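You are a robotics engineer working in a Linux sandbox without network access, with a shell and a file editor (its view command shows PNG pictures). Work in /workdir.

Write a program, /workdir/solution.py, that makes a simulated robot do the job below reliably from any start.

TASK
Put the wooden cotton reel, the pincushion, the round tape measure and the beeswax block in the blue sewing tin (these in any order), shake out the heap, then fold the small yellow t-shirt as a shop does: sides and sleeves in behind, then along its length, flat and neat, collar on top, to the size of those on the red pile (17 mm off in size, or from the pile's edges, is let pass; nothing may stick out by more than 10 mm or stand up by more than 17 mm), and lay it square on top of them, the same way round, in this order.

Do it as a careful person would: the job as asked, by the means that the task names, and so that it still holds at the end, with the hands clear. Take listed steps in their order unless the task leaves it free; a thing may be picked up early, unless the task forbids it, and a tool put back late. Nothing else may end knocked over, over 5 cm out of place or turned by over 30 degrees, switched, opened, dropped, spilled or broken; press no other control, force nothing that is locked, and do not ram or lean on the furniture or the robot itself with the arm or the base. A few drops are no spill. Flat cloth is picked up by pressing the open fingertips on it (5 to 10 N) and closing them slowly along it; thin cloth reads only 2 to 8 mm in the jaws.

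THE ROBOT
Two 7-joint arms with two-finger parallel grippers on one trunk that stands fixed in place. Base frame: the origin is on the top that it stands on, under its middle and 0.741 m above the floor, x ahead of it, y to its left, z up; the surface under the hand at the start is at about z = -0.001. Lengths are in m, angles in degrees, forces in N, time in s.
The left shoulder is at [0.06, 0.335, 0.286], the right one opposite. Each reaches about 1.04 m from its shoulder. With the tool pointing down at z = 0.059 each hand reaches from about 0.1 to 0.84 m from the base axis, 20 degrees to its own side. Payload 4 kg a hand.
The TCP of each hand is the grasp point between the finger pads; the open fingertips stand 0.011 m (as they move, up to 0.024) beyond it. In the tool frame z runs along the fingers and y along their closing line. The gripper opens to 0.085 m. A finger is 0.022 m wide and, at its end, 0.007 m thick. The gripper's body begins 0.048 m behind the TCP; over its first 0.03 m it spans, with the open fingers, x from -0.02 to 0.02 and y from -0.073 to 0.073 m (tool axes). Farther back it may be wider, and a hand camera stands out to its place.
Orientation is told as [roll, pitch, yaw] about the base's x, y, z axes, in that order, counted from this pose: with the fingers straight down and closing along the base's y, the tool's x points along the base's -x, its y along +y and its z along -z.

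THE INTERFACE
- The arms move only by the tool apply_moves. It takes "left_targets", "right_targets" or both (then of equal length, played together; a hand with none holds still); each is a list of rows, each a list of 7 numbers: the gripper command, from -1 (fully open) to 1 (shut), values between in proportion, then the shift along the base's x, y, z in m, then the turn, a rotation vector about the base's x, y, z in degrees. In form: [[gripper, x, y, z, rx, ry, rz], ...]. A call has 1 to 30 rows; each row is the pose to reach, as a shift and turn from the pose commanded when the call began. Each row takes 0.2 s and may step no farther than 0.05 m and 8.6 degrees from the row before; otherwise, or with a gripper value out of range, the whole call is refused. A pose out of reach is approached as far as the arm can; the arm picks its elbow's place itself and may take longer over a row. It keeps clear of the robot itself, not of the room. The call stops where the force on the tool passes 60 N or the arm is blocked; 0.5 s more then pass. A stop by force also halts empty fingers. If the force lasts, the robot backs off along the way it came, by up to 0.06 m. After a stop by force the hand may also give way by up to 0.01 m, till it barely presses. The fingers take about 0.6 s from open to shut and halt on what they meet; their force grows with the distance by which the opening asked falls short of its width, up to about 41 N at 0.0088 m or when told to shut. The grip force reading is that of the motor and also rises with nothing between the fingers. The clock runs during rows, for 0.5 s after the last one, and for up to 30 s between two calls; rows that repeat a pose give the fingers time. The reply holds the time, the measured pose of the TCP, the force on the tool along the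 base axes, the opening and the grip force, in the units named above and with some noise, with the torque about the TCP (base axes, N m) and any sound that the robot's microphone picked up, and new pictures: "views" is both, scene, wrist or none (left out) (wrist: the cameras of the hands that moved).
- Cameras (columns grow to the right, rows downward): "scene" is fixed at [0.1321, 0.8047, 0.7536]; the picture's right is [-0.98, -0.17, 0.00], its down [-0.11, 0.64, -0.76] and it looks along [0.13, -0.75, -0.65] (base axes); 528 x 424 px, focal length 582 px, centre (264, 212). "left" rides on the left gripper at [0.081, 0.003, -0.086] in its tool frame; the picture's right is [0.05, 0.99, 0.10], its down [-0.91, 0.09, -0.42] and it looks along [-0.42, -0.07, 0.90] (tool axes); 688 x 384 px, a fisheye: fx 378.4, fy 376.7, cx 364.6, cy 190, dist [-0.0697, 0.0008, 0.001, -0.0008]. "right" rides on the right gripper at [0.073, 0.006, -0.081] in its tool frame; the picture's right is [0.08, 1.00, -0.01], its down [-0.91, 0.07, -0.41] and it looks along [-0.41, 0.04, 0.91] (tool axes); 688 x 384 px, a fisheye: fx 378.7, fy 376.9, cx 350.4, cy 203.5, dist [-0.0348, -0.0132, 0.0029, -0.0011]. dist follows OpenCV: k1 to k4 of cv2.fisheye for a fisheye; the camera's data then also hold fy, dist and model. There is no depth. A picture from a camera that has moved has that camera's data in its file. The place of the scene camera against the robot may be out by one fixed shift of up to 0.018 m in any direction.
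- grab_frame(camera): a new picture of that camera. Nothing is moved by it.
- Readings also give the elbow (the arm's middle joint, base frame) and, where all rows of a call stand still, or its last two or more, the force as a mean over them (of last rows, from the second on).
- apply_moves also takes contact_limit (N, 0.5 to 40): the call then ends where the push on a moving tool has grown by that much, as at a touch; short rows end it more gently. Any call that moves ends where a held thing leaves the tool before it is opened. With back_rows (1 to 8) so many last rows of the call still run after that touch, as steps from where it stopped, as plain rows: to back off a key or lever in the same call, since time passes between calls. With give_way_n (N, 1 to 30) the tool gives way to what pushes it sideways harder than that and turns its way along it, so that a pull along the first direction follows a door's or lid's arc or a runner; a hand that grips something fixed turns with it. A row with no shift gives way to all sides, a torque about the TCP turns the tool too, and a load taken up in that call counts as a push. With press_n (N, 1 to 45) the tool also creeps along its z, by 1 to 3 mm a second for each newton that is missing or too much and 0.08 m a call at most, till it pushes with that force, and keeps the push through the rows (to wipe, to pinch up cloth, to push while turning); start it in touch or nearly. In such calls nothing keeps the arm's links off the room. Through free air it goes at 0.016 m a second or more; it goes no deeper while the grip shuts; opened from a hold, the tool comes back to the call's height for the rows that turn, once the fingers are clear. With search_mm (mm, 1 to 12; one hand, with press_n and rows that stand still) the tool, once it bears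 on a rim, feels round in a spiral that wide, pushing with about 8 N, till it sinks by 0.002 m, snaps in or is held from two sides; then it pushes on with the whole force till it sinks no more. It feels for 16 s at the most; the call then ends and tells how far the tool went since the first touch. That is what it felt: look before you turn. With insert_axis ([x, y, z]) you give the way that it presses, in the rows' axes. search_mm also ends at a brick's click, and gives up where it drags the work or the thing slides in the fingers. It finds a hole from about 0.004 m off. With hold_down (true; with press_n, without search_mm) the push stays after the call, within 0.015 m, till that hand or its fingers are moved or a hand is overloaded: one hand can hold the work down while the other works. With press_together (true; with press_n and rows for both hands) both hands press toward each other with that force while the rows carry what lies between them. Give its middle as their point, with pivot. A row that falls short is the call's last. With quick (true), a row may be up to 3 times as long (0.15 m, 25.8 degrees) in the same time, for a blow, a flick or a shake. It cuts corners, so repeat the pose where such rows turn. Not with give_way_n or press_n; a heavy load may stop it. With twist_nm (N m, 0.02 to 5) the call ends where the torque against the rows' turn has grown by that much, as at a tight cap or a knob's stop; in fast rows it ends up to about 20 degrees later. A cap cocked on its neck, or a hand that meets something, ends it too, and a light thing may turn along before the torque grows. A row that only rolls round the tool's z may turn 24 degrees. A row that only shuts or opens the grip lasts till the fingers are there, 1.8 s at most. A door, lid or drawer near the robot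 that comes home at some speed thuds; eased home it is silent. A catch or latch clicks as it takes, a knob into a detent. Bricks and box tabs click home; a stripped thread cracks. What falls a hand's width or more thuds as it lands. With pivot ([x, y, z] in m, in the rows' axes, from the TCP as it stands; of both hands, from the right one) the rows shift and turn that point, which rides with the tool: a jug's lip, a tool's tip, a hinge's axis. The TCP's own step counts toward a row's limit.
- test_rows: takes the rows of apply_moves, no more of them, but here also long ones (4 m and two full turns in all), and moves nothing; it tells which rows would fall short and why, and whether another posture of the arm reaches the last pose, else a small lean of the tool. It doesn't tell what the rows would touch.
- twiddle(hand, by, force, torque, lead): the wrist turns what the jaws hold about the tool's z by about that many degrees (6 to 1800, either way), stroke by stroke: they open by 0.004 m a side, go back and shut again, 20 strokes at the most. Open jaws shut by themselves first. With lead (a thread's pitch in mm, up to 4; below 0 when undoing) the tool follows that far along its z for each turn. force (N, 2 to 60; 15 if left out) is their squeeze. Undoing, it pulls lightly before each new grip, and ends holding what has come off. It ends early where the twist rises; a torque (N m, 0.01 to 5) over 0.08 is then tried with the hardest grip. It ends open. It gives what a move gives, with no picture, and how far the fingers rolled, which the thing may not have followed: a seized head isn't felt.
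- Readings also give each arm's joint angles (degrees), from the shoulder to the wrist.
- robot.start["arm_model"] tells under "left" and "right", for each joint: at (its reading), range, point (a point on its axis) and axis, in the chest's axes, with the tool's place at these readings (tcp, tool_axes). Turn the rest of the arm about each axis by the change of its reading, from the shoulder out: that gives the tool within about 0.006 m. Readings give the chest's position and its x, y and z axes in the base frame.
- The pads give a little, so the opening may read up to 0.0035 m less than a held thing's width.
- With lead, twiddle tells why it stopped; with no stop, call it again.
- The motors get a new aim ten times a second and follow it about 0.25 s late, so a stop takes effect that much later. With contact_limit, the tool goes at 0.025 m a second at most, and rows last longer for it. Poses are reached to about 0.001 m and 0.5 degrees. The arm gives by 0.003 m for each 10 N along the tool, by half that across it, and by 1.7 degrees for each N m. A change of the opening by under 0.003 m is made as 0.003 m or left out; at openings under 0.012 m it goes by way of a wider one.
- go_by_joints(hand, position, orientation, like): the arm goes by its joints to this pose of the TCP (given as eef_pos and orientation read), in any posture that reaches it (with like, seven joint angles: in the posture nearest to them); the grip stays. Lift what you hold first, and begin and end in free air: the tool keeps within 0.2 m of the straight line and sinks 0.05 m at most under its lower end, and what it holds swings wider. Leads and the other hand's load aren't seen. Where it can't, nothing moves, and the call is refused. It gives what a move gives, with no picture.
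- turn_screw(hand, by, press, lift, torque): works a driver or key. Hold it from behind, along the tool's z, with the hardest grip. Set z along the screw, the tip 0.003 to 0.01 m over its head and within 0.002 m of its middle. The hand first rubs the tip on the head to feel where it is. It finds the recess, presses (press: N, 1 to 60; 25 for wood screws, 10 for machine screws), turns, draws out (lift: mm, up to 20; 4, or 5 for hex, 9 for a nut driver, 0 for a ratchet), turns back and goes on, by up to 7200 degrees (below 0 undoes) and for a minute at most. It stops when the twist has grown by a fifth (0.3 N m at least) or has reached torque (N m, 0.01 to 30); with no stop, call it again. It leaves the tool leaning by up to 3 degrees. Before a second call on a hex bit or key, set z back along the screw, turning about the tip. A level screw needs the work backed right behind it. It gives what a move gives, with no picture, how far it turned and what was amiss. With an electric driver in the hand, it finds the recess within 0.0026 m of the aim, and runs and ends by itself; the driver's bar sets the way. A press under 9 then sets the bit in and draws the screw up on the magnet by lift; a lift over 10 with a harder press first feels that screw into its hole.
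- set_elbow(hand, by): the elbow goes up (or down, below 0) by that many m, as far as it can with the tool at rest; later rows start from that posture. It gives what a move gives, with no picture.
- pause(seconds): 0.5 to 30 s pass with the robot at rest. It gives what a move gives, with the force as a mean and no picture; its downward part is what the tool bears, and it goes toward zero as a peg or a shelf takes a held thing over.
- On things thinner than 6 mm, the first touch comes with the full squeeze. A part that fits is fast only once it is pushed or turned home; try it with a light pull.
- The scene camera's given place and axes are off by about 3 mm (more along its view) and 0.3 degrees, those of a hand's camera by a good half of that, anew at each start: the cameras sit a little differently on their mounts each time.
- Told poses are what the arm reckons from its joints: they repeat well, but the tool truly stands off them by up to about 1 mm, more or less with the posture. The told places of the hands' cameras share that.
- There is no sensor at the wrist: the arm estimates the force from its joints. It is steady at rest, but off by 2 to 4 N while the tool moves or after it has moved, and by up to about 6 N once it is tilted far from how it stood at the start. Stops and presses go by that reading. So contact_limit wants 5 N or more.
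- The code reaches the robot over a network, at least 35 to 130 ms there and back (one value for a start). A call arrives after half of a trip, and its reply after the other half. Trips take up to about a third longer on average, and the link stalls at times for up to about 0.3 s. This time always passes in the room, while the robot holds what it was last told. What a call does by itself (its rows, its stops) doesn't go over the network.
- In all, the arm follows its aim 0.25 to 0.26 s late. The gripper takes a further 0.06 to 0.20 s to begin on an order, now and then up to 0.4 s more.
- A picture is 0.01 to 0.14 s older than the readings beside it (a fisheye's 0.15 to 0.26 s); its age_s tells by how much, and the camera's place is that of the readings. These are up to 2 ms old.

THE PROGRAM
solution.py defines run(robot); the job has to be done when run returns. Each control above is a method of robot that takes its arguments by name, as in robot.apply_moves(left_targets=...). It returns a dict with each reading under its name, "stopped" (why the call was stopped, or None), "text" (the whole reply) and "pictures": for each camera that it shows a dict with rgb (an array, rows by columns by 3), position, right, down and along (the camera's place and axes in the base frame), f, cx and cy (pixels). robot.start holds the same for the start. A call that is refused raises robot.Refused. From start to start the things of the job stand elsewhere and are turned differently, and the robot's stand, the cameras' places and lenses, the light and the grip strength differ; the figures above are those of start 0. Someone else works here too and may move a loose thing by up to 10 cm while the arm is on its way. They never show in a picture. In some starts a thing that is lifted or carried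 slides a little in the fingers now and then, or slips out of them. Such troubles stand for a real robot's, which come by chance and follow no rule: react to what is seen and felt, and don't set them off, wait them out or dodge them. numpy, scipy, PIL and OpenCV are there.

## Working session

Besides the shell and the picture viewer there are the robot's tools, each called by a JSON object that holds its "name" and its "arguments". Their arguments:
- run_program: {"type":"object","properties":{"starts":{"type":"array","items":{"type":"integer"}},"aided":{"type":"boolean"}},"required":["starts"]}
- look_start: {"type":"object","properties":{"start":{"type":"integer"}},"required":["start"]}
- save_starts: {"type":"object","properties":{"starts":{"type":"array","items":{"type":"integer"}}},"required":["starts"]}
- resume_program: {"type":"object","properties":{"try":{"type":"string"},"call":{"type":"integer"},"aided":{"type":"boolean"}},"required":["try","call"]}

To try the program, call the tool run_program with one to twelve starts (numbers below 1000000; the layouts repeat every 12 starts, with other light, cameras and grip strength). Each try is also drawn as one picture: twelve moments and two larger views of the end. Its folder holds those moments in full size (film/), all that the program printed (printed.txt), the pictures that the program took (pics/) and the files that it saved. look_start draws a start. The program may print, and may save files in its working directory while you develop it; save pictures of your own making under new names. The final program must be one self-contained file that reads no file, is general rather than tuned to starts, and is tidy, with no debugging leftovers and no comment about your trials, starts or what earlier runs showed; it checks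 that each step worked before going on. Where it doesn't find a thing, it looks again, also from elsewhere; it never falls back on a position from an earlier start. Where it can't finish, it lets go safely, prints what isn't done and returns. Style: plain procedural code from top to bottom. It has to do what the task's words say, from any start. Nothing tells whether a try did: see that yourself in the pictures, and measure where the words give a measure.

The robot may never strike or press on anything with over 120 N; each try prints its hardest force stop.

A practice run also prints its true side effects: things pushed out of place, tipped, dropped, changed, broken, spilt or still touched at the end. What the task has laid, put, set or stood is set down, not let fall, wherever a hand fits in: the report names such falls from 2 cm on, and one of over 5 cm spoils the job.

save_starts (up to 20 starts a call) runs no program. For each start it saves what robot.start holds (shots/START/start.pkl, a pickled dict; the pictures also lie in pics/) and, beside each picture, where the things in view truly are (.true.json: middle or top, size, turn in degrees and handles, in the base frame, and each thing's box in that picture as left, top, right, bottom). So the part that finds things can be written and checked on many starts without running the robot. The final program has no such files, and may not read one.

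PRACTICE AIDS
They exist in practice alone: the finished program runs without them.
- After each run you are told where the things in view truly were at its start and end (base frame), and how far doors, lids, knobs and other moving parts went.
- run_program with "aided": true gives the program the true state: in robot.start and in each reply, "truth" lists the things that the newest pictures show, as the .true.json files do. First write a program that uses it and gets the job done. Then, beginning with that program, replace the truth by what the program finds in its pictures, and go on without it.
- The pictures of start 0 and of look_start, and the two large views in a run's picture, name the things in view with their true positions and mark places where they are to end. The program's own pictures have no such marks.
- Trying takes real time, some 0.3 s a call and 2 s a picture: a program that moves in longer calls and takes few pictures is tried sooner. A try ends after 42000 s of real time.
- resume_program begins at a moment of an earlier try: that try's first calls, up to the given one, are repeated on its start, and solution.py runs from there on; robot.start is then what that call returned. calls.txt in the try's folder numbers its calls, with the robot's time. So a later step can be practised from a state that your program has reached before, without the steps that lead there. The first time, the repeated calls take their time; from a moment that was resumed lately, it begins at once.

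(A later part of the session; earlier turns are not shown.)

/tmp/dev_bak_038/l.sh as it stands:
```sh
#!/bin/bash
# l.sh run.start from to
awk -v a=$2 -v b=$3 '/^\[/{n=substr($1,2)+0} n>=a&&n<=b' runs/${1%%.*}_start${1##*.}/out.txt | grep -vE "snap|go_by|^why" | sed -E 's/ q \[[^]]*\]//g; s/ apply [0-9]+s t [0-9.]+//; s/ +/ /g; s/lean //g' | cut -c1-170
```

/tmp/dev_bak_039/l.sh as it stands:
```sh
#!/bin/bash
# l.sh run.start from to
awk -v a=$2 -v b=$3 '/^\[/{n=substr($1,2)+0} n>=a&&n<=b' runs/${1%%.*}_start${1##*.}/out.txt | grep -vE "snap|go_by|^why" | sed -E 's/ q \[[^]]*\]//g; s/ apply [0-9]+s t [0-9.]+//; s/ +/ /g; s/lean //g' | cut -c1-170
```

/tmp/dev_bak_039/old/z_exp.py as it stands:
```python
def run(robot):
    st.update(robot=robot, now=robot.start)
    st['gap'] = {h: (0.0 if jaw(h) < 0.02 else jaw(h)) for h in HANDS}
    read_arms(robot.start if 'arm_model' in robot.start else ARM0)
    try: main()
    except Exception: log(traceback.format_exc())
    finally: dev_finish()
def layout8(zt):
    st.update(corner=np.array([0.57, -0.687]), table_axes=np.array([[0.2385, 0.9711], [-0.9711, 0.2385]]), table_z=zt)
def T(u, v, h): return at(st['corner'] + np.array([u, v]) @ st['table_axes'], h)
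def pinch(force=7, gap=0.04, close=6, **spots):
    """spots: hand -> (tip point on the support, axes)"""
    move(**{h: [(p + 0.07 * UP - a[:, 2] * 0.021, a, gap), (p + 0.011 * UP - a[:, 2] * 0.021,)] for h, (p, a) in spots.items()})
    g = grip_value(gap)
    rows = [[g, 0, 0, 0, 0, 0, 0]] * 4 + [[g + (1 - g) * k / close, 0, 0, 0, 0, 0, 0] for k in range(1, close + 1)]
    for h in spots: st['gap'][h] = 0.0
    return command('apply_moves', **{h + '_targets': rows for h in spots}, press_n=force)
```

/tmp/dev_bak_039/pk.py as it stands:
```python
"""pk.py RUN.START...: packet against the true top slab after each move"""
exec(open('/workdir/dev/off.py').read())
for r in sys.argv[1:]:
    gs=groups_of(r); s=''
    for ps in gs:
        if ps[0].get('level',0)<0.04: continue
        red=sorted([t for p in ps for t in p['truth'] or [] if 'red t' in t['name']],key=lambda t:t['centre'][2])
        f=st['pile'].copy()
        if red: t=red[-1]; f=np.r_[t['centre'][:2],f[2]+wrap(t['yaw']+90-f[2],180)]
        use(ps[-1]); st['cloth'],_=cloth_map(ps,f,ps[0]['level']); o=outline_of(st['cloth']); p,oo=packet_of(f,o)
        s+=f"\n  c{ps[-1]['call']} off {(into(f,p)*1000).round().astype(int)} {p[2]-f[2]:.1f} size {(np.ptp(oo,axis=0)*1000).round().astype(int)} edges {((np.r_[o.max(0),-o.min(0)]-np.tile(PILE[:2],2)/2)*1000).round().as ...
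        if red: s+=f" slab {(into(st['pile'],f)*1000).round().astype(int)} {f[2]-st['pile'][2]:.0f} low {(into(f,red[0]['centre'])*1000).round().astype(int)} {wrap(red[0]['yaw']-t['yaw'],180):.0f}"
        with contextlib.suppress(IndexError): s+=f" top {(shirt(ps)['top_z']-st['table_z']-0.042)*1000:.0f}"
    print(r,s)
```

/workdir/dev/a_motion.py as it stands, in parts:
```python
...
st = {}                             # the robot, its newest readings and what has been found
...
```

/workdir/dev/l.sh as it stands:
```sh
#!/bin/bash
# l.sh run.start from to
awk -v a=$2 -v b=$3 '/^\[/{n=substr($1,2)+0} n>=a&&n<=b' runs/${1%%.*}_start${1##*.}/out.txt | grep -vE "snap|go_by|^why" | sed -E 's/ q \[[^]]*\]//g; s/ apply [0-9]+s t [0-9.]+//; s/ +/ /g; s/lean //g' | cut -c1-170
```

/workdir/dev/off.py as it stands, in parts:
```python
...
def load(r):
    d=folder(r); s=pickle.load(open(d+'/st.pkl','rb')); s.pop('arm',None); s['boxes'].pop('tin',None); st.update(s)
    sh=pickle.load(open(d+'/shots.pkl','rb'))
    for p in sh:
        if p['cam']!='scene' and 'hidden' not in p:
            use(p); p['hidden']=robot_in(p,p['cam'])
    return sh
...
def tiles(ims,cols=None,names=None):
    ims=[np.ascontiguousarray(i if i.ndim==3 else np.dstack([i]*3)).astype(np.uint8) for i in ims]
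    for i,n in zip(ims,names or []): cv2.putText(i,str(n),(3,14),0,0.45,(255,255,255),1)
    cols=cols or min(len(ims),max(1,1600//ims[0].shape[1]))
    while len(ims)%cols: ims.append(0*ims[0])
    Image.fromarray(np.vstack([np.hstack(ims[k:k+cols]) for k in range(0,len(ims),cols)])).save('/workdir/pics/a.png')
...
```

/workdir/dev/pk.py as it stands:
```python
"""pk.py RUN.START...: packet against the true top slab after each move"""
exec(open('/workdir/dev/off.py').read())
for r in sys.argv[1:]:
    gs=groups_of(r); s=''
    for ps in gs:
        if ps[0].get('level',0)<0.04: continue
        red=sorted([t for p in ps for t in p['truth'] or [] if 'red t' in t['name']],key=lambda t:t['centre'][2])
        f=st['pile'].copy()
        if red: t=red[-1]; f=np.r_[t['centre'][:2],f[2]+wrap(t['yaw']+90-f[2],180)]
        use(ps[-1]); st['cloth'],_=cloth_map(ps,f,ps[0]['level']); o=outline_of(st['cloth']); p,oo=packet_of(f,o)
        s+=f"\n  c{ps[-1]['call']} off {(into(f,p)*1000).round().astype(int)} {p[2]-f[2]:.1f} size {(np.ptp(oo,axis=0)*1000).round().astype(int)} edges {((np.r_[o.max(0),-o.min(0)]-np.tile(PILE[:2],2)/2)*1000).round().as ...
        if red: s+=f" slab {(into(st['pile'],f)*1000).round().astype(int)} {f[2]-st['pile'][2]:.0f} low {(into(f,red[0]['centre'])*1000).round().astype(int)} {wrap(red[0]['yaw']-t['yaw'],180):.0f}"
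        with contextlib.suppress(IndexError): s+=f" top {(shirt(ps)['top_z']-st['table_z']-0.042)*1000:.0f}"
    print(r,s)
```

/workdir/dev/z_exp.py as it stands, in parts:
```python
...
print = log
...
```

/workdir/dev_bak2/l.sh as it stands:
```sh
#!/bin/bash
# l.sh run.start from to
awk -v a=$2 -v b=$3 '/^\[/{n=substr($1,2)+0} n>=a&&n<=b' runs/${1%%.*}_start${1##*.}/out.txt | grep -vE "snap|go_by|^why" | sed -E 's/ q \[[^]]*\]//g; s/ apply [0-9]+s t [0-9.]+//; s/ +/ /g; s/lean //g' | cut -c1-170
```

```bash
cd /workdir && cat dev/z_exp.py dev/sc.py; python3 dev/pk.py 041.0 041.2 041.3 041.4 041.6 041.8 041.10 041.11
```

```text
def layout(i, zt):
    global A
    st.update(table=np.array(LAY[i][0]), table_z=zt); A = st['table'][2] - 90
    st['boxes'] = {k.replace('folded red t-shirt', 'pile'): (np.array(f), s) for k, (f, s) in LAY[i][1].items() if k not in ('mending board', 'blue sewing tin')}
    st['board'] = np.array(LAY[i][1]['mending board'][0]); st['tin'] = np.array(LAY[i][1]['blue sewing tin'][0]) + [0, 0, 90]
def T(u, v, h=0): return out_of(st['table'], (u, v), h)
def go(hand, p, axes, slack=0):
    begin(plan({hand: [(p, axes, slack)]}, True))
def own(i):
    s = DEV['shirt']; return np.array((s['own_corners'] + [s['neck']])[i])
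def true_things(frame=None):
    st.setdefault('things', {})
    for p in view(patch(st['board'], (-0.15, -0.1), (0.15, 0.1), 0.02) if frame is None else patch(frame, (-0.1, -0.1), (0.1, 0.1), 0.02), heights=(0.33, 0.42), most=1):
        for t in p['truth']:
            for name in SIZES:
                if name in t['name']: st['things'][name] = np.r_[t['centre'][:2], t['yaw']]
            if t['name'] == 'blue sewing tin': st['tin'] = np.r_[t['centre'][:2], t['yaw'] + 90]
            if t['name'] == 'mending board': st['board'] = np.r_[t['centre'][:2], t['yaw']]
def observe(target, balls):
    eyes = np.array([T(u, v, h) for u in np.arange(0.3, 0.8, 0.05) for v in np.arange(0.2, 0.8, 0.05) for h in (0.15, 0.22, 0.3)])
    d = target - eyes
    axes = np.array([tool(bearing(x), np.degrees(np.arccos(-unit(x)[2])) + 12, bearing(x)) for x in d])
    q, there = postures('right', eyes, axes, 0)
    cost = strain('right', q, there, balls) + 20 * np.abs(length(d) - 0.3) + BARRED * (ball_gap(arm_balls('right', q)[:, 6:], balls) < 0.04)
    cost += np.abs(q - joints('right')).max(1) / 40
    for i in np.argsort(cost)[:12]:
        if go_to_posture('right', q[i]): log('cost observer', cost[i], into(st['table'], eyes[i])); break
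def measure(pile, hand='left', top=0.06):
    ps = view(patch(pile, (-0.16, -0.15), (0.16, 0.15), top), heights=(0.42, 0.5), most=1); hand = ps[0]['cam']
    tip, axes = pose(hand)
    for k in (1, 0):
        ways = [plan({hand: [(*pose(hand), 0), (tip + d * unit(axes[:, k] * [1, 1, 0]), axes, 0)]}) for d in (0.08, -0.08)]
        move({hand: cheapest(ways)['path'][hand][1:]}, rest=1); ps.append(look(hand))
    for p in ps: p.update(group=-DEV['n'], mid=at(pile), level=top)
    return ps
print = log
def traced(name, show=lambda r: ''):
    f = globals()[name]
    def g(*a, **k):
        r = f(*a, **k); log('##', name, 'call', DEV['n'], show(r)); keep(); return r
    globals()[name] = g
_begin = begin
def begin(best):
    if best['cost'] > 40: log('cost', round(best['cost']), traceback.extract_stack()[-4].name); why(best)
    try: _begin(best)
    except Failed: log('goal', {h: (q[0], best['path'][h][0][0]) for h, q in best['q'].items()}, [joints(h) for h in HANDS]); raise
_overlap = overlap
def overlap(a, b): r = _overlap(a, b); log('## overlap', round(r, 2)); return r
def finish_measure():
    with contextlib.suppress(Exception): measure(st['pile'])
"""sc.py reach scale cN run.start[:i,j] : maps at each see_cloth"""
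exec(open('/workdir/dev/off.py').read())
import re
reach,scale=float(sys.argv[1]),float(sys.argv[2]); ims=[];names=[];cols=None; dflt=''
for a in sys.argv[3:]:
    if a.startswith('c'): cols=int(a[1:]); continue
    if a.startswith(':'): dflt=a[1:]; continue
    r,_,ix=a.partition(':'); ix=ix or dflt; sh=load(r); groups=[]; cur=[]
    for l in open(folder(r)+'/out.txt'):
        if ' apply ' in l or l.startswith('## see_pile'): cur=[]
        m=re.search(r'snap#(\d+)',l)
        if m: cur.append(sh[int(m[1])])
        if l.startswith('## see_cloth') and cur: groups.append(cur); cur=[]
    for i in ([int(x) for x in ix.split(',')] if ix else range(len(groups))):
        if i>=len(groups) or -i>len(groups): ims.append(None); names.append(''); continue
        ps=groups[i]; lv=ps[0].get('level',0.008); fr=st['pile'].copy() if lv>0.04 else st['place'].copy()
        o=outline_of(cv2.morphologyEx((from_above(ps,yellowness,fr,0.5,lv)[0]>0.25).astype(np.uint8),cv2.MORPH_OPEN,disc(5)))
        if o is not None and lv<0.04: fr[:2]=out_of(fr,(o.min(0)+o.max(0))/2)[:2]
        CELL=0.002/scale; im=np.ascontiguousarray(rgb_map(ps,fr,reach,lv)[::-1,::-1]); n=len(im); px=lambda p:((reach-into(fr,p)[:,::-1])/CELL).astype(np.int32)
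        for k in np.arange(0,2*reach,0.05): cv2.line(im,(int(k/CELL),n-6),(int(k/CELL),n),(255,255,255),1)
        if lv>0.04: cv2.polylines(im,[px(out_of(fr,CORNERS))],1,(255,255,255))
        for t in [x for p in ps for x in p['truth'] or [] if 'yellow' in x['name']][:1]:
            for c in px(t['own_corners']+[t['neck']]): cv2.circle(im,tuple(c.tolist()),2,(255,0,0),-1)
            cv2.putText(im,f"{t['top_z']-st['table_z']-0.042*(lv>0.04):.3f} {t['lies_open']}",(3,n-10),0,0.4,(255,255,255),1)
        CELL=0.002; ims.append(im); names.append(f'{r}:{i} c{ps[-1]["call"]}')
z=0*next(i for i in ims if i is not None)
tiles([z if i is None else i for i in ims],cols,names)
041.0 
  c162 off [33 -1] -3.7 size [229 179] edges [ 36  -2 -27   2] slab [5 2] 1 low [ 0 -4] -2 top 35
041.2 
  c190 off [29 69] -19.2 size [248 235] edges [ 31  96   1 -28] slab [-10   0] 1 low [  2 -12] -1 top 38
  c200 off [30 54] 6.9 size [251 234] edges [ 33  74  -2 -26] slab [-9 -3] 1 low [  3 -11] -1 top 37
041.3 
  c194 off [41  4] -4.3 size [236 190] edges [ 48   6 -32   6] slab [-14 -33] -16 low [  2 -12] -1 top 39
  c202 off [40  3] -4.9 size [231 189] edges [ 46   6 -34   0] slab [ -3 -43] -19 low [  3 -10] -1 top 39
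  c212 off [42  0] -5.6 size [232 180] edges [ 48   2 -34   6] slab [-2 -1] 1 low [5 0] -2 top 38
041.4 
  c296 off [41  5] 0.4 size [237 190] edges [ 46   8 -32  -2] slab [-32  -2] 2 low [28  0] -2 top 38
  c305 off [35  6] 0.1 size [228 188] edges [ 34   8 -30  -4] slab [ 2 -2] 2 low [9 0] -2 top 38
041.6 
  c176 off [34  3] -2.1 size [223 188] edges [ 33   4 -32  -2] slab [-14 -20] -30 low [10 -6] -2 top 33
  c182 off [39  3] -2.6 size [225 183] edges [ 38   6 -36  -2] slab [ -3 -27] -30 low [ 2 -6] -2 top 33
  c189 off [39  4] -2.5 size [225 185] edges [ 38   6 -36  -2] slab [-6 27] -11 low [ 4 -7] -2 top 33
  c195 off [35  4] -2.3 size [225 188] edges [ 34   4 -32  -2] slab [2 2] -1 low [8 0] -2 top 33
041.8 
  c165 off [34 -1] 7.2 size [218 188] edges [ 31   0 -34   4] slab [-18   0] 0 low [ 20 -10] 0 top 34
  c177 off [33  3] 6.5 size [224 188] edges [ 34  10 -32   2] slab [3 1] 1 low [  5 -11] -1 top 34
041.10 
  c171 off [34 15] 1.5 size [224 180] edges [ 34  12 -32 -18] slab [-12   5] 1 low [12 -7] -2 top 40
  c177 off [39 11] -0.8 size [229 182] edges [ 40  10 -36 -12] slab [1 5] 1 low [ 4 -7] -2 top 40
041.11 
  c229 off [40 -2] 2.5 size [226 186] edges [ 38  -4 -38   8] slab [ -9 -12] -37 low [22  4] 1 top 35
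  c243 off [40 -2] -0.8 size [232 188] edges [ 42  -4 -34   8] slab [  5 -22] -37 low [4 4] 1 top 35
  c257 off [38 -6] -0.7 size [216 194] edges [ 33   0 -41  10] slab [-63  -3] -15 low [10 -5] 1 top 34
  c266 off [39 -4] -0.9 size [218 191] edges [ 34  -2 -41   8] slab [-1  4] -7 low [5 0] 0 top 34
  c274 off [37 -2] -1.6 size [221 187] edges [ 33  -4 -38   8] slab [ 5 -7] -3 low [7 3] 1 top 34
```

```bash
cd /workdir && python3 dev/res.py 041.0 041.2 041.3 041.4 041.6 041.8 041.10 041.11
```

```text
041.0 extent [-0.079 -0.091] [0.154 0.092] H med/90/max [0.022 0.028 0.056] [np.float64(0.035)]
041.2 extent [-0.121 -0.068] [0.134 0.152] H med/90/max [0.028 0.036 0.047] [np.float64(0.037)]
041.3 extent [-0.08  -0.094] [0.156 0.099] H med/90/max [0.022 0.03  0.052] [np.float64(0.038)]
041.4 extent [-0.084 -0.09 ] [0.143 0.1  ] H med/90/max [0.028 0.04  0.066] [np.float64(0.038)]
041.6 extent [-0.077 -0.091] [0.151 0.099] H med/90/max [0.02  0.026 0.064] [np.float64(0.033)]
041.8 extent [-0.077 -0.092] [0.15  0.105] H med/90/max [0.028 0.034 0.05 ] [np.float64(0.034)]
041.10 extent [-0.079 -0.069] [0.155 0.113] H med/90/max [0.026 0.036 0.042] [np.float64(0.04)]
041.11 extent [-0.109 -0.118] [0.145 0.08 ] H med/90/max [0.026 0.032 0.044] [np.float64(0.034)]
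```

View /workdir/pics/a.png

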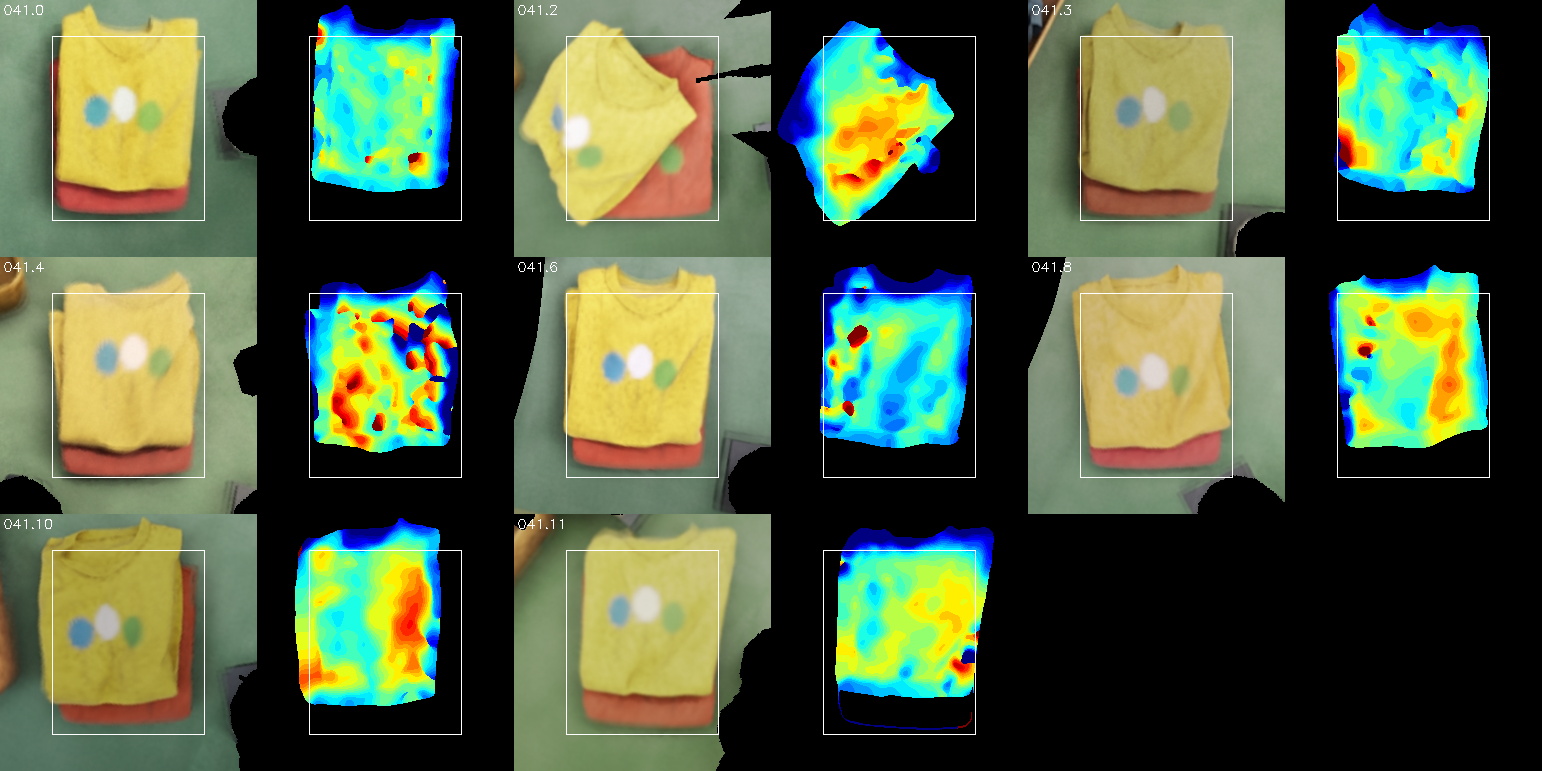

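```bash
cd /workdir && dev/l.sh 041.0 140 165; echo; dev/l.sh 041.8 143 168
```

```text
[140] +3.1 | l [0.54 0.3 0.005] 8 gap 0.0041 F [1.9, 2.2, 6.6] | r [0.553 0.17 0.004] 8 gap 0.0041 F [1.9, 0.2, 8.3]
[141] +4.9 | l [0.185 0.254 0.018] 37 gap 0.0037 F [2.2, -1.4, 2.2] | r [0.212 0.108 0.016] 2 gap 0.0037 F [1.4, 3.6, 3.5]
[142] +3.1 | l [0.157 0.251 0.12 ] 36 gap 0.0248 F [0.5, 0.7, -0.9] | r [0.186 0.103 0.118] 2 gap 0.0248 F [0.4, 0.5, -0.3]
## see_cloth call 146 
## overlap 0.89
## see_packet call 146 (array([ 0.198, -0.314]), -160, array([0.235, 0.19 ]))
## see_pile call 148 [ 0.078 0.526 351.493]
## best_landing call 148 (None, 31, 0)
## see_cloth call 150 
## overlap 0.91
## see_packet call 150 (array([ 0.205, -0.309]), -160, array([0.239, 0.186]))
[152] +1.3 | l [0.35 0.214 0.022] 0 gap 0.04 F [-1.1, 0.1, 0.5]
[153] +3.0 | l [0.333 0.209 0.015] 0 gap 0.0041 F [2.3, 1.7, 8.7]
[154] +6.6 | l [0.361 0.529 0.033] 9 gap 0.0037 F [-0.4, 1.1, -1.6]
[155] +4.2 | l [0.014 0.543 0.062] 16 gap 0.0037 F [-1.2, 0.0, 1.0]
## follow_pile call 156 (array([ 0.078, 0.526, 350.493]), array([-0.003, -0.003]), 0)
[157] +1.0 | l [0.016 0.543 0.065] 16 gap 0.0037 F [-1.4, -0.5, -0.2]
[158] +0.8 | l [0.015 0.544 0.057] 16 gap 0.0037 F [-1.6, -0.1, 1.1]
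[159] +1.0 | l [0.015 0.544 0.057] 16 gap 0.0244 F [-1.6, -0.1, 0.8]
[160] +2.2 | l [-0.018 0.549 0.163] 8 gap 0.0244 F [-3.0, -0.9, 0.9]
## see_cloth call 162 
## overlap 0.86
## see_packet call 162 (array([0.035, 0.001]), -3, array([0.228, 0.179]))
## follow_pile call 162 (array([ 0.076, 0.526, 350.493]), array([-0.005, -0.003]), 0)
## edges_off call 162 [ 0.041 0. -0.033 -0. ]
## lay_on_pile call 162 

## see_pile call 144 [ 0.27 0.35 334.938]
## best_landing call 144 (None, 36, 0)
## see_cloth call 146 
## overlap 0.86
## see_packet call 146 (array([ 0.168, -0.306]), -161, array([0.218, 0.196]))
[151] +1.2 | r [ 0.401 -0.011 0.023] 0 gap 0.04 F [-0.8, 1.6, 0.3]
[152] +3.0 | r [ 0.384 -0.008 0.015] 0 gap 0.006 F [0.8, 1.6, 7.3]
[153] +6.8 | r [0.548 0.29 0.034] 16 gap 0.0036 F [-0.8, 1.0, 0.5]
[154] +4.2 | r [0.213 0.382 0.06 ] 8 gap 0.0031 F [-0.8, 2.3, 0.6]
## follow_pile call 155 (array([ 0.253, 0.351, 333.938]), array([-0.016, -0.006]), -1)
[156] +1.8 | r [0.199 0.385 0.064] 8 gap 0.0031 F [-0.7, 1.1, 1.1]
## follow_pile call 157 (array([ 0.25 , 0.35 , 332.938]), array([-0.019, -0.008]), -2)
[158] +1.1 | r [0.198 0.386 0.063] 8 gap 0.0031 F [-1.2, 1.4, 1.2]
[159] +1.6 | r [0.196 0.386 0.058] 8 gap 0.0031 F [-1.1, 1.7, 0.0]
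[160] +1.0 | r [0.196 0.386 0.057] 8 gap 0.0252 F [-1.0, 0.9, 0.6]
[161] +2.2 | r [0.165 0.401 0.166] 25 gap 0.0252 F [-2.1, 2.7, 1.0]
## see_cloth call 165 
## overlap 0.87
## see_packet call 165 (array([0.034, 0.008]), 7, array([0.218, 0.187]))
## follow_pile call 165 (array([ 0.253, 0.356, 332.938]), array([-0.018, -0.002]), -2)
## edges_off call 165 [ 0.031 0.004 -0.032 0.002]
```

```bash
cd /workdir && dev/l.sh 041.2 165 192; echo; dev/l.sh 041.5 92 120; python3 dev/sc.py 0.26 0.8 c8 041.1:3,4,5,6,7,8,9,10 041.2:3,4,5,6,7,8,9,10 041.7:3,4,5,6,7,8,9,10 041.9:0,1,2,3,4,5,6,7 041.9:8,9,10,11,12,13,14,15
```

```text
## see_cloth call 165 
## overlap 0.89
## see_packet call 165 (array([ 0.193, -0.342]), -158, array([0.221, 0.191]))
## see_pile call 169 [ 0.129 0.544 353.705]
## best_landing call 169 (None, 34, 0)
## see_cloth call 170 
## overlap 0.88
## see_packet call 170 (array([ 0.192, -0.34 ]), -158, array([0.221, 0.19 ]))
[172] +1.2 | l [0.387 0.215 0.013] 0 gap 0.0399 F [0.8, -0.2, -0.9]
[173] +3.0 | l [0.37 0.209 0.007] 1 gap 0.004 F [2.9, -0.1, 7.9]
[174] +6.7 | l [0.44 0.575 0.024] 1 gap 0.0036 F [1.1, 0.4, 0.1]
[175] +4.6 | l [0.064 0.558 0.052] 16 gap 0.0036 F [2.6, -0.4, -0.7]
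## follow_pile call 176 (array([ 0.132, 0.594, 353.705]), array([0.001, 0.048]), 0)
[177] +1.6 | l [0.07 0.608 0.056] 8 gap 0.0036 F [2.4, -0.4, -0.7]
## follow_pile call 178 (array([ 0.132, 0.558, 358.705]), array([0.005, 0.012]), 5)
[179] +1.5 | l [0.069 0.566 0.056] 16 gap 0.0036 F [0.8, 0.0, 0.0]
## follow_pile call 180 (array([ 0.129, 0.608, 358.705]), array([-0.004, 0.061]), 5)
[181] +1.6 | l [0.066 0.616 0.054] 8 gap 0.0036 F [1.3, -0.8, -0.5]
## follow_pile call 182 (array([ 0.152, 0.657, 346.705]), array([0.014, 0.113]), -7)
[183] +1.9 | l [0.093 0.678 0.055] 8 gap 0.0036 F [1.0, -1.1, -0.2]
[184] +1.0 | l [0.092 0.678 0.046] 8 gap 0.0036 F [2.2, -1.1, -0.6]
[185] +1.2 | l [0.092 0.678 0.046] 8 gap 0.0244 F [2.3, -0.8, -0.5]
[186] +2.3 | l [0.059 0.687 0.154] 0 gap 0.0244 F [0.4, 0.1, -1.3]
## see_cloth call 190 
## overlap 0.88
## see_packet call 190 (array([ 0.013, -0.054]), -38, array([0.219, 0.185]))
## follow_pile call 190 (array([ 0.158, 0.605, 345.705]), array([0.026, 0.061]), -8)
## edges_off call 190 [0.008 0.028 0.023 0.036]
## next_push call 190 [ -0.075 0.092 -70. 0.072]
[192] +1.3 | l [0.106 0.743 0.069] 11 gap 0.0092 F [1.2, -0.5, -0.2]

[99] +1.0 | l [0.367 0.049 0.08 ] 0 gap 0.0236 F [-0.6, -0.3, -0.9]
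[100] +2.1 | l [0.368 0.049 0.056] 0 gap 0.0236 F [-1.2, 0.4, 2.1]
 !! stopped in row 2 (left hand): the force on the tool changed by as much as was asked; the commanded pose now lies on the row's line, as far along as the tool got
[101] +1.6 | l [0.368 0.048 0.056] 0 gap 0.0236 F [-0.8, 1.2, 3.4]
[102] +1.6 | l [0.368 0.048 0.196] 0 gap 0.0236 F [-0.7, 0.1, -0.7]
[115] +1.5 | l [0.083 0.648 0.408] 10 gap 0.0236 F [0.4, -0.2, -1.4]
[117] +1.8 | l [0.148 0.554 0.407] 9 gap 0.0236 F [-0.7, -0.6, -2.1]
Traceback (most recent call last):
 File "solution.py", line 1734, in run
 try: main()
 ~~~~^^
 File "solution.py", line 1815, in main
 try: job()
 ~~~^^
 File "solution.py", line 1682, in job
 move_tin(parking_place((shifted(frame, *(outline.min(0) + outline.max(0)) / 2), np.ptp(outline, axis=0))))
 ~~~~~~~~^^^^^^^^^^^^^^^^^^^^^^^^^^^^^^^^^^^^^^^^^^^^^^^^^^^^^^^^^^^^^^^^^^^^^^^^^^^^^^^^^^^^^^^^^^^^^^^^^^
 File "solution.py", line 1782, in g
 r = f(*a, **k); log('##', name, 'call', DEV['n'], show(r)); keep(); return r
 File "solution.py", line 1003, in move_tin
 see_tin(goal)
 ~~~~~~~^^^^^^
 File "solution.py", line 901, in see_tin
 raise Failed('the tin is not to be seen')
<run_path>.Failed: the tin is not to be seen

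real total 302
```

View /workdir/pics/a.png

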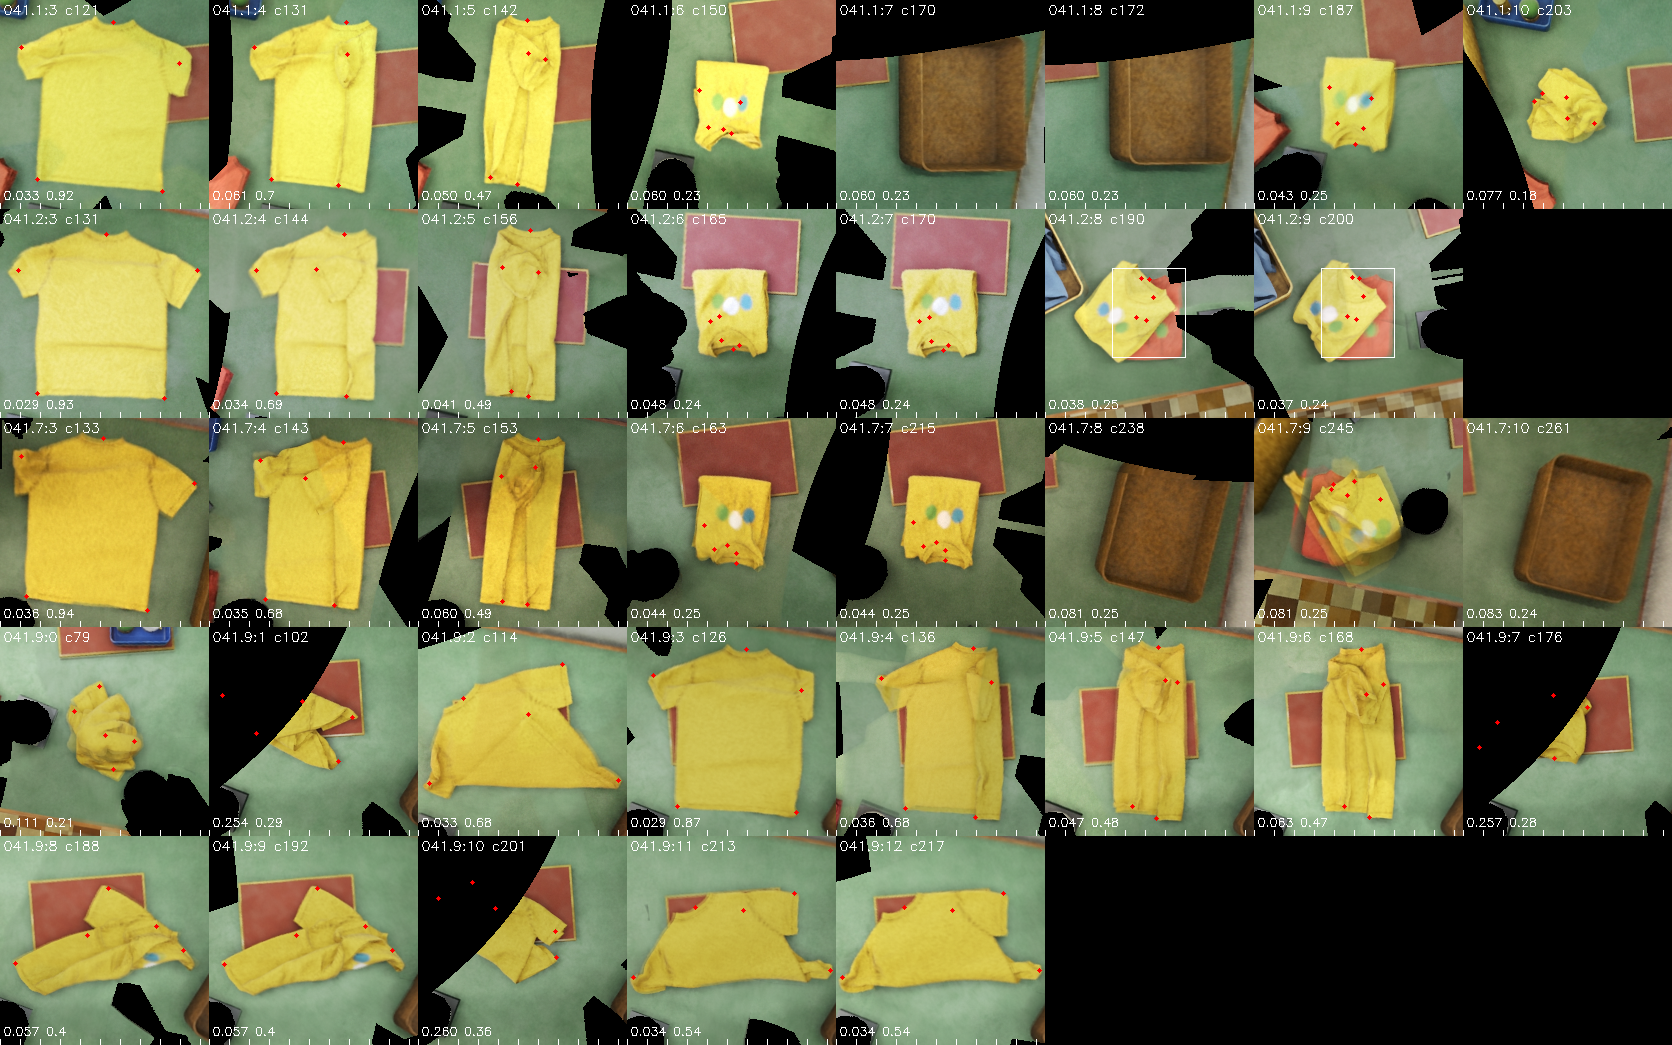

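```bash
cd /workdir && grep -E "^## (see_things|survey)" runs/041_start5/out.txt | cut -c1-200; cat > dev/raw.py <<'E'
"""raw.py RUN.START:call ... : raw pictures"""
exec(open('/workdir/dev/off.py').read())
ims=[];names=[];last=None
for a in sys.argv[1:]:
    r,cs=a.split(':'); sh=load(r)
    for c in cs.split(','):
        p=min(sh,key=lambda p:abs(p['call']-int(c))); ims.append(cv2.resize(p['rgb'],(516,288),interpolation=cv2.INTER_AREA)); names.append(f"{r} c{p['call']} {p['cam']}")
tiles(ims,3,names)
E
python3 dev/raw.py 041.5:98 041.2:176,178 041.0:156 041.8:155 041.9:147; dev/l.sh 041.9 147 169
```

```text
## survey call 14 (array([ 0.626, -0.524, 80.75 ]), np.float64(-0.0006998537837869662))
## see_things call 17 [ 0.435  0.148 25.     0.493  0.154  0.     0.419  0.217  0.     0.532  0.204  0.   ]
## see_things call 30 [ 0.436  0.148 25.     0.494  0.154  0.     0.42   0.218  0.     0.48   0.01   0.   ]
## see_things call 43 [ 0.435  0.148 25.     0.494  0.154  0.     0.488  0.07   0.     0.48   0.011  0.   ]
## see_things call 54 [ 0.435  0.148 25.     0.413  0.014  0.     0.488  0.071  0.     0.479  0.011  0.   ]
## see_things call 66 [  0.421   0.075 175.      0.413   0.014   0.      0.488   0.07    0.      0.479   0.011   0.   ]
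## see_cloth call 147 
[151] +2.1 | l [0.535 0.317 0.004] 8 gap 0.0499 F [1.0, 0.0, 1.9] | r [0.598 0.188 0.008] 35 gap 0.0504 F [-2.2, 1.3, 2.2]
[152] +3.0 | l [ 0.513 0.308 -0.004] 8 gap 0.0033 F [2.9, -1.0, 8.2] | r [ 0.576 0.201 -0.001] 35 gap 0.0 F [-0.4, -0.7, 2.5]
[153] +1.3 | r [0.576 0.201 0.01 ] 35 gap 0.0249 F [-2.3, -0.5, 1.1]
[154] +1.7 | r [0.588 0.191 0.009] 35 gap 0.0499 F [0.5, 0.6, 2.8]
[155] +3.0 | r [0.567 0.205 0. ] 35 gap 0.0 F [0.4, 0.1, 4.6]
[156] +1.3 | r [0.566 0.205 0.011] 35 gap 0.0249 F [0.2, -0.5, 0.2]
[157] +1.2 | r [0.578 0.193 0.008] 35 gap 0.0499 F [-1.1, 0.6, 0.2]
[158] +2.9 | r [0.558 0.209 0.001] 35 gap 0.0 F [1.8, -1.4, 6.6]
[159] +1.2 | r [0.555 0.209 0.008] 35 gap 0.0249 F [0.6, 1.0, 0.7]
Starting again with the shirt: the fingers find no cloth
[160] +2.0 | l [ 0.513 0.308 -0.003] 8 gap 0.0352 F [2.2, -1.2, 4.0]
[161] +2.1 | l [0.512 0.307 0.114] 8 gap 0.0352 F [-0.4, -0.8, 2.1]
## see_cloth call 168 
```

View /workdir/pics/a.png

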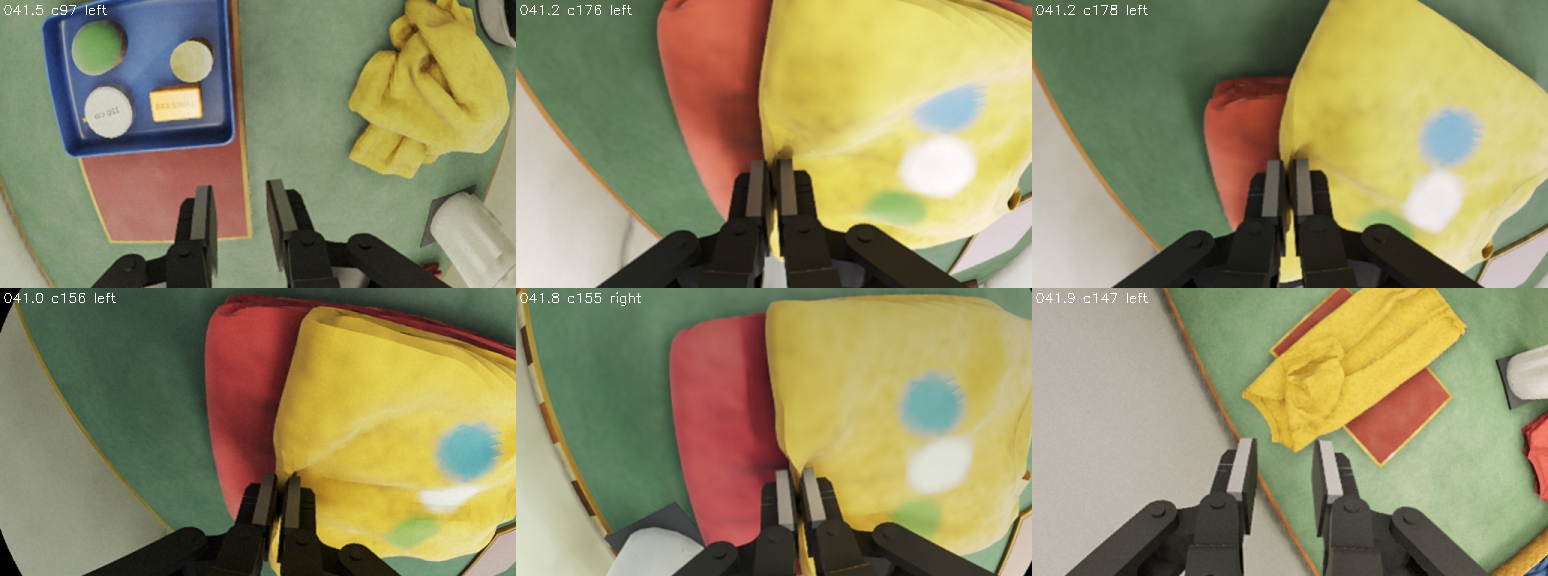

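```bash
cd /workdir && python3 - <<'E'
exec(open('/workdir/dev/off.py').read())
sh=load('041.5')
for p in sh:
    if p['call']>60:
        print(p['call'],[(t['centre'],t['yaw'],t.get('size')) for t in p['truth'] or [] if t['name']=='blue sewing tin'])
print(st['tin'],st['board'],st['table_z'])
E
grep -E "^\[(96|97|98|99|100|101)\]" runs/041_start5/out.txt | cut -c1-250; dev/l.sh 041.7 160 262 | grep -v see_cloth | head -90
```

```text
66 [([0.452, 0.039, 0.027], 84.0, [0.14, 0.17, 0.035])]
68 [([0.452, 0.039, 0.027], 84.0, [0.14, 0.17, 0.035])]
70 [([0.452, 0.039, 0.027], 84.0, [0.14, 0.17, 0.035])]
72 []
74 [([0.452, 0.039, 0.027], 84.0, [0.14, 0.17, 0.035])]
76 []
80 [([0.452, 0.039, 0.027], 84.0, [0.14, 0.17, 0.035])]
86 []
88 []
90 []
92 []
94 []
97 [([0.452, 0.039, 0.027], 84.0, [0.14, 0.17, 0.035])]
104 []
106 []
108 []
110 []
112 []
114 []
116 []
118 []
[  0.453   0.04  174.294] [ 0.46   0.104 83.587] -0.0006998537837869662
[96] go_by 2s t 231.8 +3.0 | l [0.373 0.087 0.167] lean 0 gap 0.0236 F [0.0, -0.1, -1.9] q [36, 19, -2, 106, 1, 54, 57]
[97] snap#24 left  top 0.11 open 0.21 own [[0.172, 0.021, 0.0], [0.15, 0.092, 0.0], [0.243, 0.169, 0.0], [0.087, 0.03, 0.0]] neck [0.158, 0.189, 0.005]
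[98] go_by 1s t 233.6 +1.8 cpu 0.5 | l [0.367 0.049 0.167] lean 0 gap 0.0236 F [0.6, -0.4, -1.6] q [40, 22, -2, 102, 1, 56, 52]
[99] apply 1s t 234.6 +1.0 | l [0.367 0.049 0.08 ] lean 0 gap 0.0236 F [-0.6, -0.3, -0.9] q [40, 30, -3, 109, 2, 41, 51]
[100] apply 2s t 236.7 +2.1 | l [0.368 0.049 0.056] lean 0 gap 0.0236 F [-1.2, 0.4, 2.1] q [41, 33, -1, 110, 1, 37, 52]
[101] apply 2s t 238.3 +1.6 | l [0.368 0.048 0.056] lean 0 gap 0.0236 F [-0.8, 1.2, 3.4] q [41, 33, -1, 110, 1, 37, 52]
## overlap 0.93
## see_packet call 163 (array([ 0.093, -0.37 ]), 176, array([0.228, 0.189]))
## see_pile call 167 [-0.109 0.149 48.549]
## best_landing call 167 (None, 79, -40)
## next_push call 167 [ 0.112 -0.06 180. 0.066]
[169] +1.4 | r [0.03 0.216 0.076] 21 gap 0.0101 F [1.2, 1.9, -0.3]
[170] +3.4 | r [0.03 0.216 0.006] 21 gap 0.0101 F [2.3, 1.4, 0.6]
[171] +4.3 | r [-0.014 0.166 0.146] 21 gap 0.0101 F [-0.1, 1.0, -0.5]
## push call 171 (array([-0.047, 0.026]), -11)
## see_pile call 173 [-0.164 0.122 40.63 ]
## next_push call 173 [ 0.112 -0.06 180. 0.006]
[176] +1.2 | r [-0.017 0.169 0.072] 11 gap 0.0101 F [1.7, 1.5, 0.7]
[177] +3.3 | r [-0.016 0.169 0.003] 11 gap 0.0101 F [1.7, 0.8, 3.0]
[178] +3.6 | r [-0.021 0.165 0.143] 11 gap 0.0101 F [2.8, 1.8, -1.3]
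## push call 178 (array([-0.057, 0.024]), -9)
## see_pile call 182 [-0.173 0.118 38.99 ]
## next_push call 182 [-0.112 0. 0. 0.006]
[185] +1.2 | l [-0.284 0.029 0.073] 11 gap 0.0094 F [-0.9, 1.0, 1.1]
[186] +3.4 | l [-0.284 0.028 0.003] 11 gap 0.0094 F [-1.4, 1.3, 0.7]
[187] +3.5 | l [-0.279 0.031 0.142] 11 gap 0.0094 F [-0.2, 0.8, -0.1]
## push call 187 (array([-0.056, 0.024]), -9)
## see_pile call 189 [-0.173 0.118 39.058]
## next_push call 189 [-0.112 0. 0. 0.006]
[191] +1.2 | l [-0.284 0.028 0.072] 11 gap 0.0094 F [0.1, 1.6, 0.0]
[192] +3.3 | l [-0.283 0.029 0.003] 11 gap 0.0094 F [1.3, -0.2, 1.9]
[193] +3.6 | l [-0.28 0.032 0.143] 11 gap 0.0094 F [0.3, 0.6, -0.8]
## push call 193 (array([-0.056, 0.025]), -9)
## see_pile call 195 [-0.174 0.118 39.246]
## next_push call 195 [-0.112 0. 0. 0.006]
[197] +1.1 | l [-0.284 0.028 0.073] 11 gap 0.0094 F [-1.1, 0.4, 0.9]
[198] +3.4 | l [-0.285 0.027 0.003] 11 gap 0.0094 F [0.5, 0.5, -0.2]
[199] +3.6 | l [-0.28 0.031 0.143] 11 gap 0.0094 F [-0.6, 0.7, -1.2]
## push call 199 (array([-0.057, 0.025]), -9)
## see_pile call 201 [-0.173 0.118 39.04 ]
## next_push call 201 [-0.112 0. 0. 0.006]
[203] +1.3 | l [-0.284 0.028 0.072] 11 gap 0.0094 F [0.6, 1.5, 0.9]
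[204] +3.4 | l [-0.285 0.029 0.003] 11 gap 0.0094 F [-1.4, -0.9, 0.1]
[205] +3.6 | l [-0.279 0.032 0.142] 11 gap 0.0094 F [-0.6, 0.9, -1.0]
## push call 205 (array([-0.056, 0.025]), -9)
## see_pile call 207 [-0.173 0.118 38.956]
## next_push call 207 [-0.112 0. 0. 0.006]
[209] +1.2 | l [-0.285 0.028 0.073] 11 gap 0.0094 F [-0.3, 0.8, -0.3]
[210] +3.3 | l [-0.283 0.03 0.002] 11 gap 0.0094 F [0.4, 0.7, 0.9]
[211] +3.6 | l [-0.279 0.032 0.143] 11 gap 0.0094 F [-0.6, 0.3, -3.0]
## push call 211 (array([-0.056, 0.025]), -9)
## see_pile call 213 [-0.172 0.118 38.875]
## overlap 0.93
## see_packet call 215 (array([ 0.212, -0.363]), -175, array([0.225, 0.187]))
[217] +1.4 | r [0.3 0.046 0.017] 0 gap 0.0402 F [0.8, 2.3, -0.3]
[218] +2.9 | r [0.288 0.034 0.01 ] 0 gap 0.0082 F [4.1, 4.4, 7.2]
[219] +6.6 | r [-0.065 0.188 0.091] 7 gap 0.0031 F [2.9, 1.9, -1.1]
[220] +3.2 | r [-0.229 0.081 0.053] 16 gap 0.0031 F [1.2, 2.6, -0.3]
## follow_pile call 221 (array([-0.166, 0.113, 37.875]), array([-0.061, 0.016]), -10)
[222] +1.2 | r [-0.221 0.08 0.056] 25 gap 0.0031 F [1.5, 0.3, -0.8]
## follow_pile call 223 (array([-0.135, 0.073, 37.875]), array([-0.07 , -0.033]), -10)
[224] +1.5 | r [-0.189 0.039 0.056] 25 gap 0.0031 F [0.3, 1.4, -0.7]
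## follow_pile call 225 (array([-0.101, 0.036, 37.875]), array([-0.075, -0.083]), -10)
[226] +1.5 | r [-0.156 0.004 0.06 ] 25 gap 0.0031 F [0.0, 2.8, -1.9]
## follow_pile call 227 (array([-0.031, 0.027, 49.875]), array([-0.035, -0.141]), 2)
Starting again with the shirt: an arm has no room for its move
[228] +1.3 | r [-0.156 0.004 0.059] 25 gap 0.0351 F [0.1, 2.3, -2.3]
[229] +1.6 | r [-0.156 0.003 0.182] 25 gap 0.0351 F [0.7, 0.4, -1.6]
[248] +1.2 | l [-0.216 0.023 0.016] 16 gap 0.0569 F [-2.5, -1.0, 2.1]
[249] +4.4 | l [-0.211 0.028 -0.003] 16 gap 0.0043 F [0.2, -0.2, 9.6]
Starting again with the shirt: an arm has no room for its move
[250] +1.5 | l [-0.211 0.028 -0.003] 16 gap 0.0355 F [0.3, -0.1, -0.3]
[251] +1.4 | l [-0.21 0.029 0.116] 8 gap 0.0355 F [0.4, 0.3, -0.5]
```

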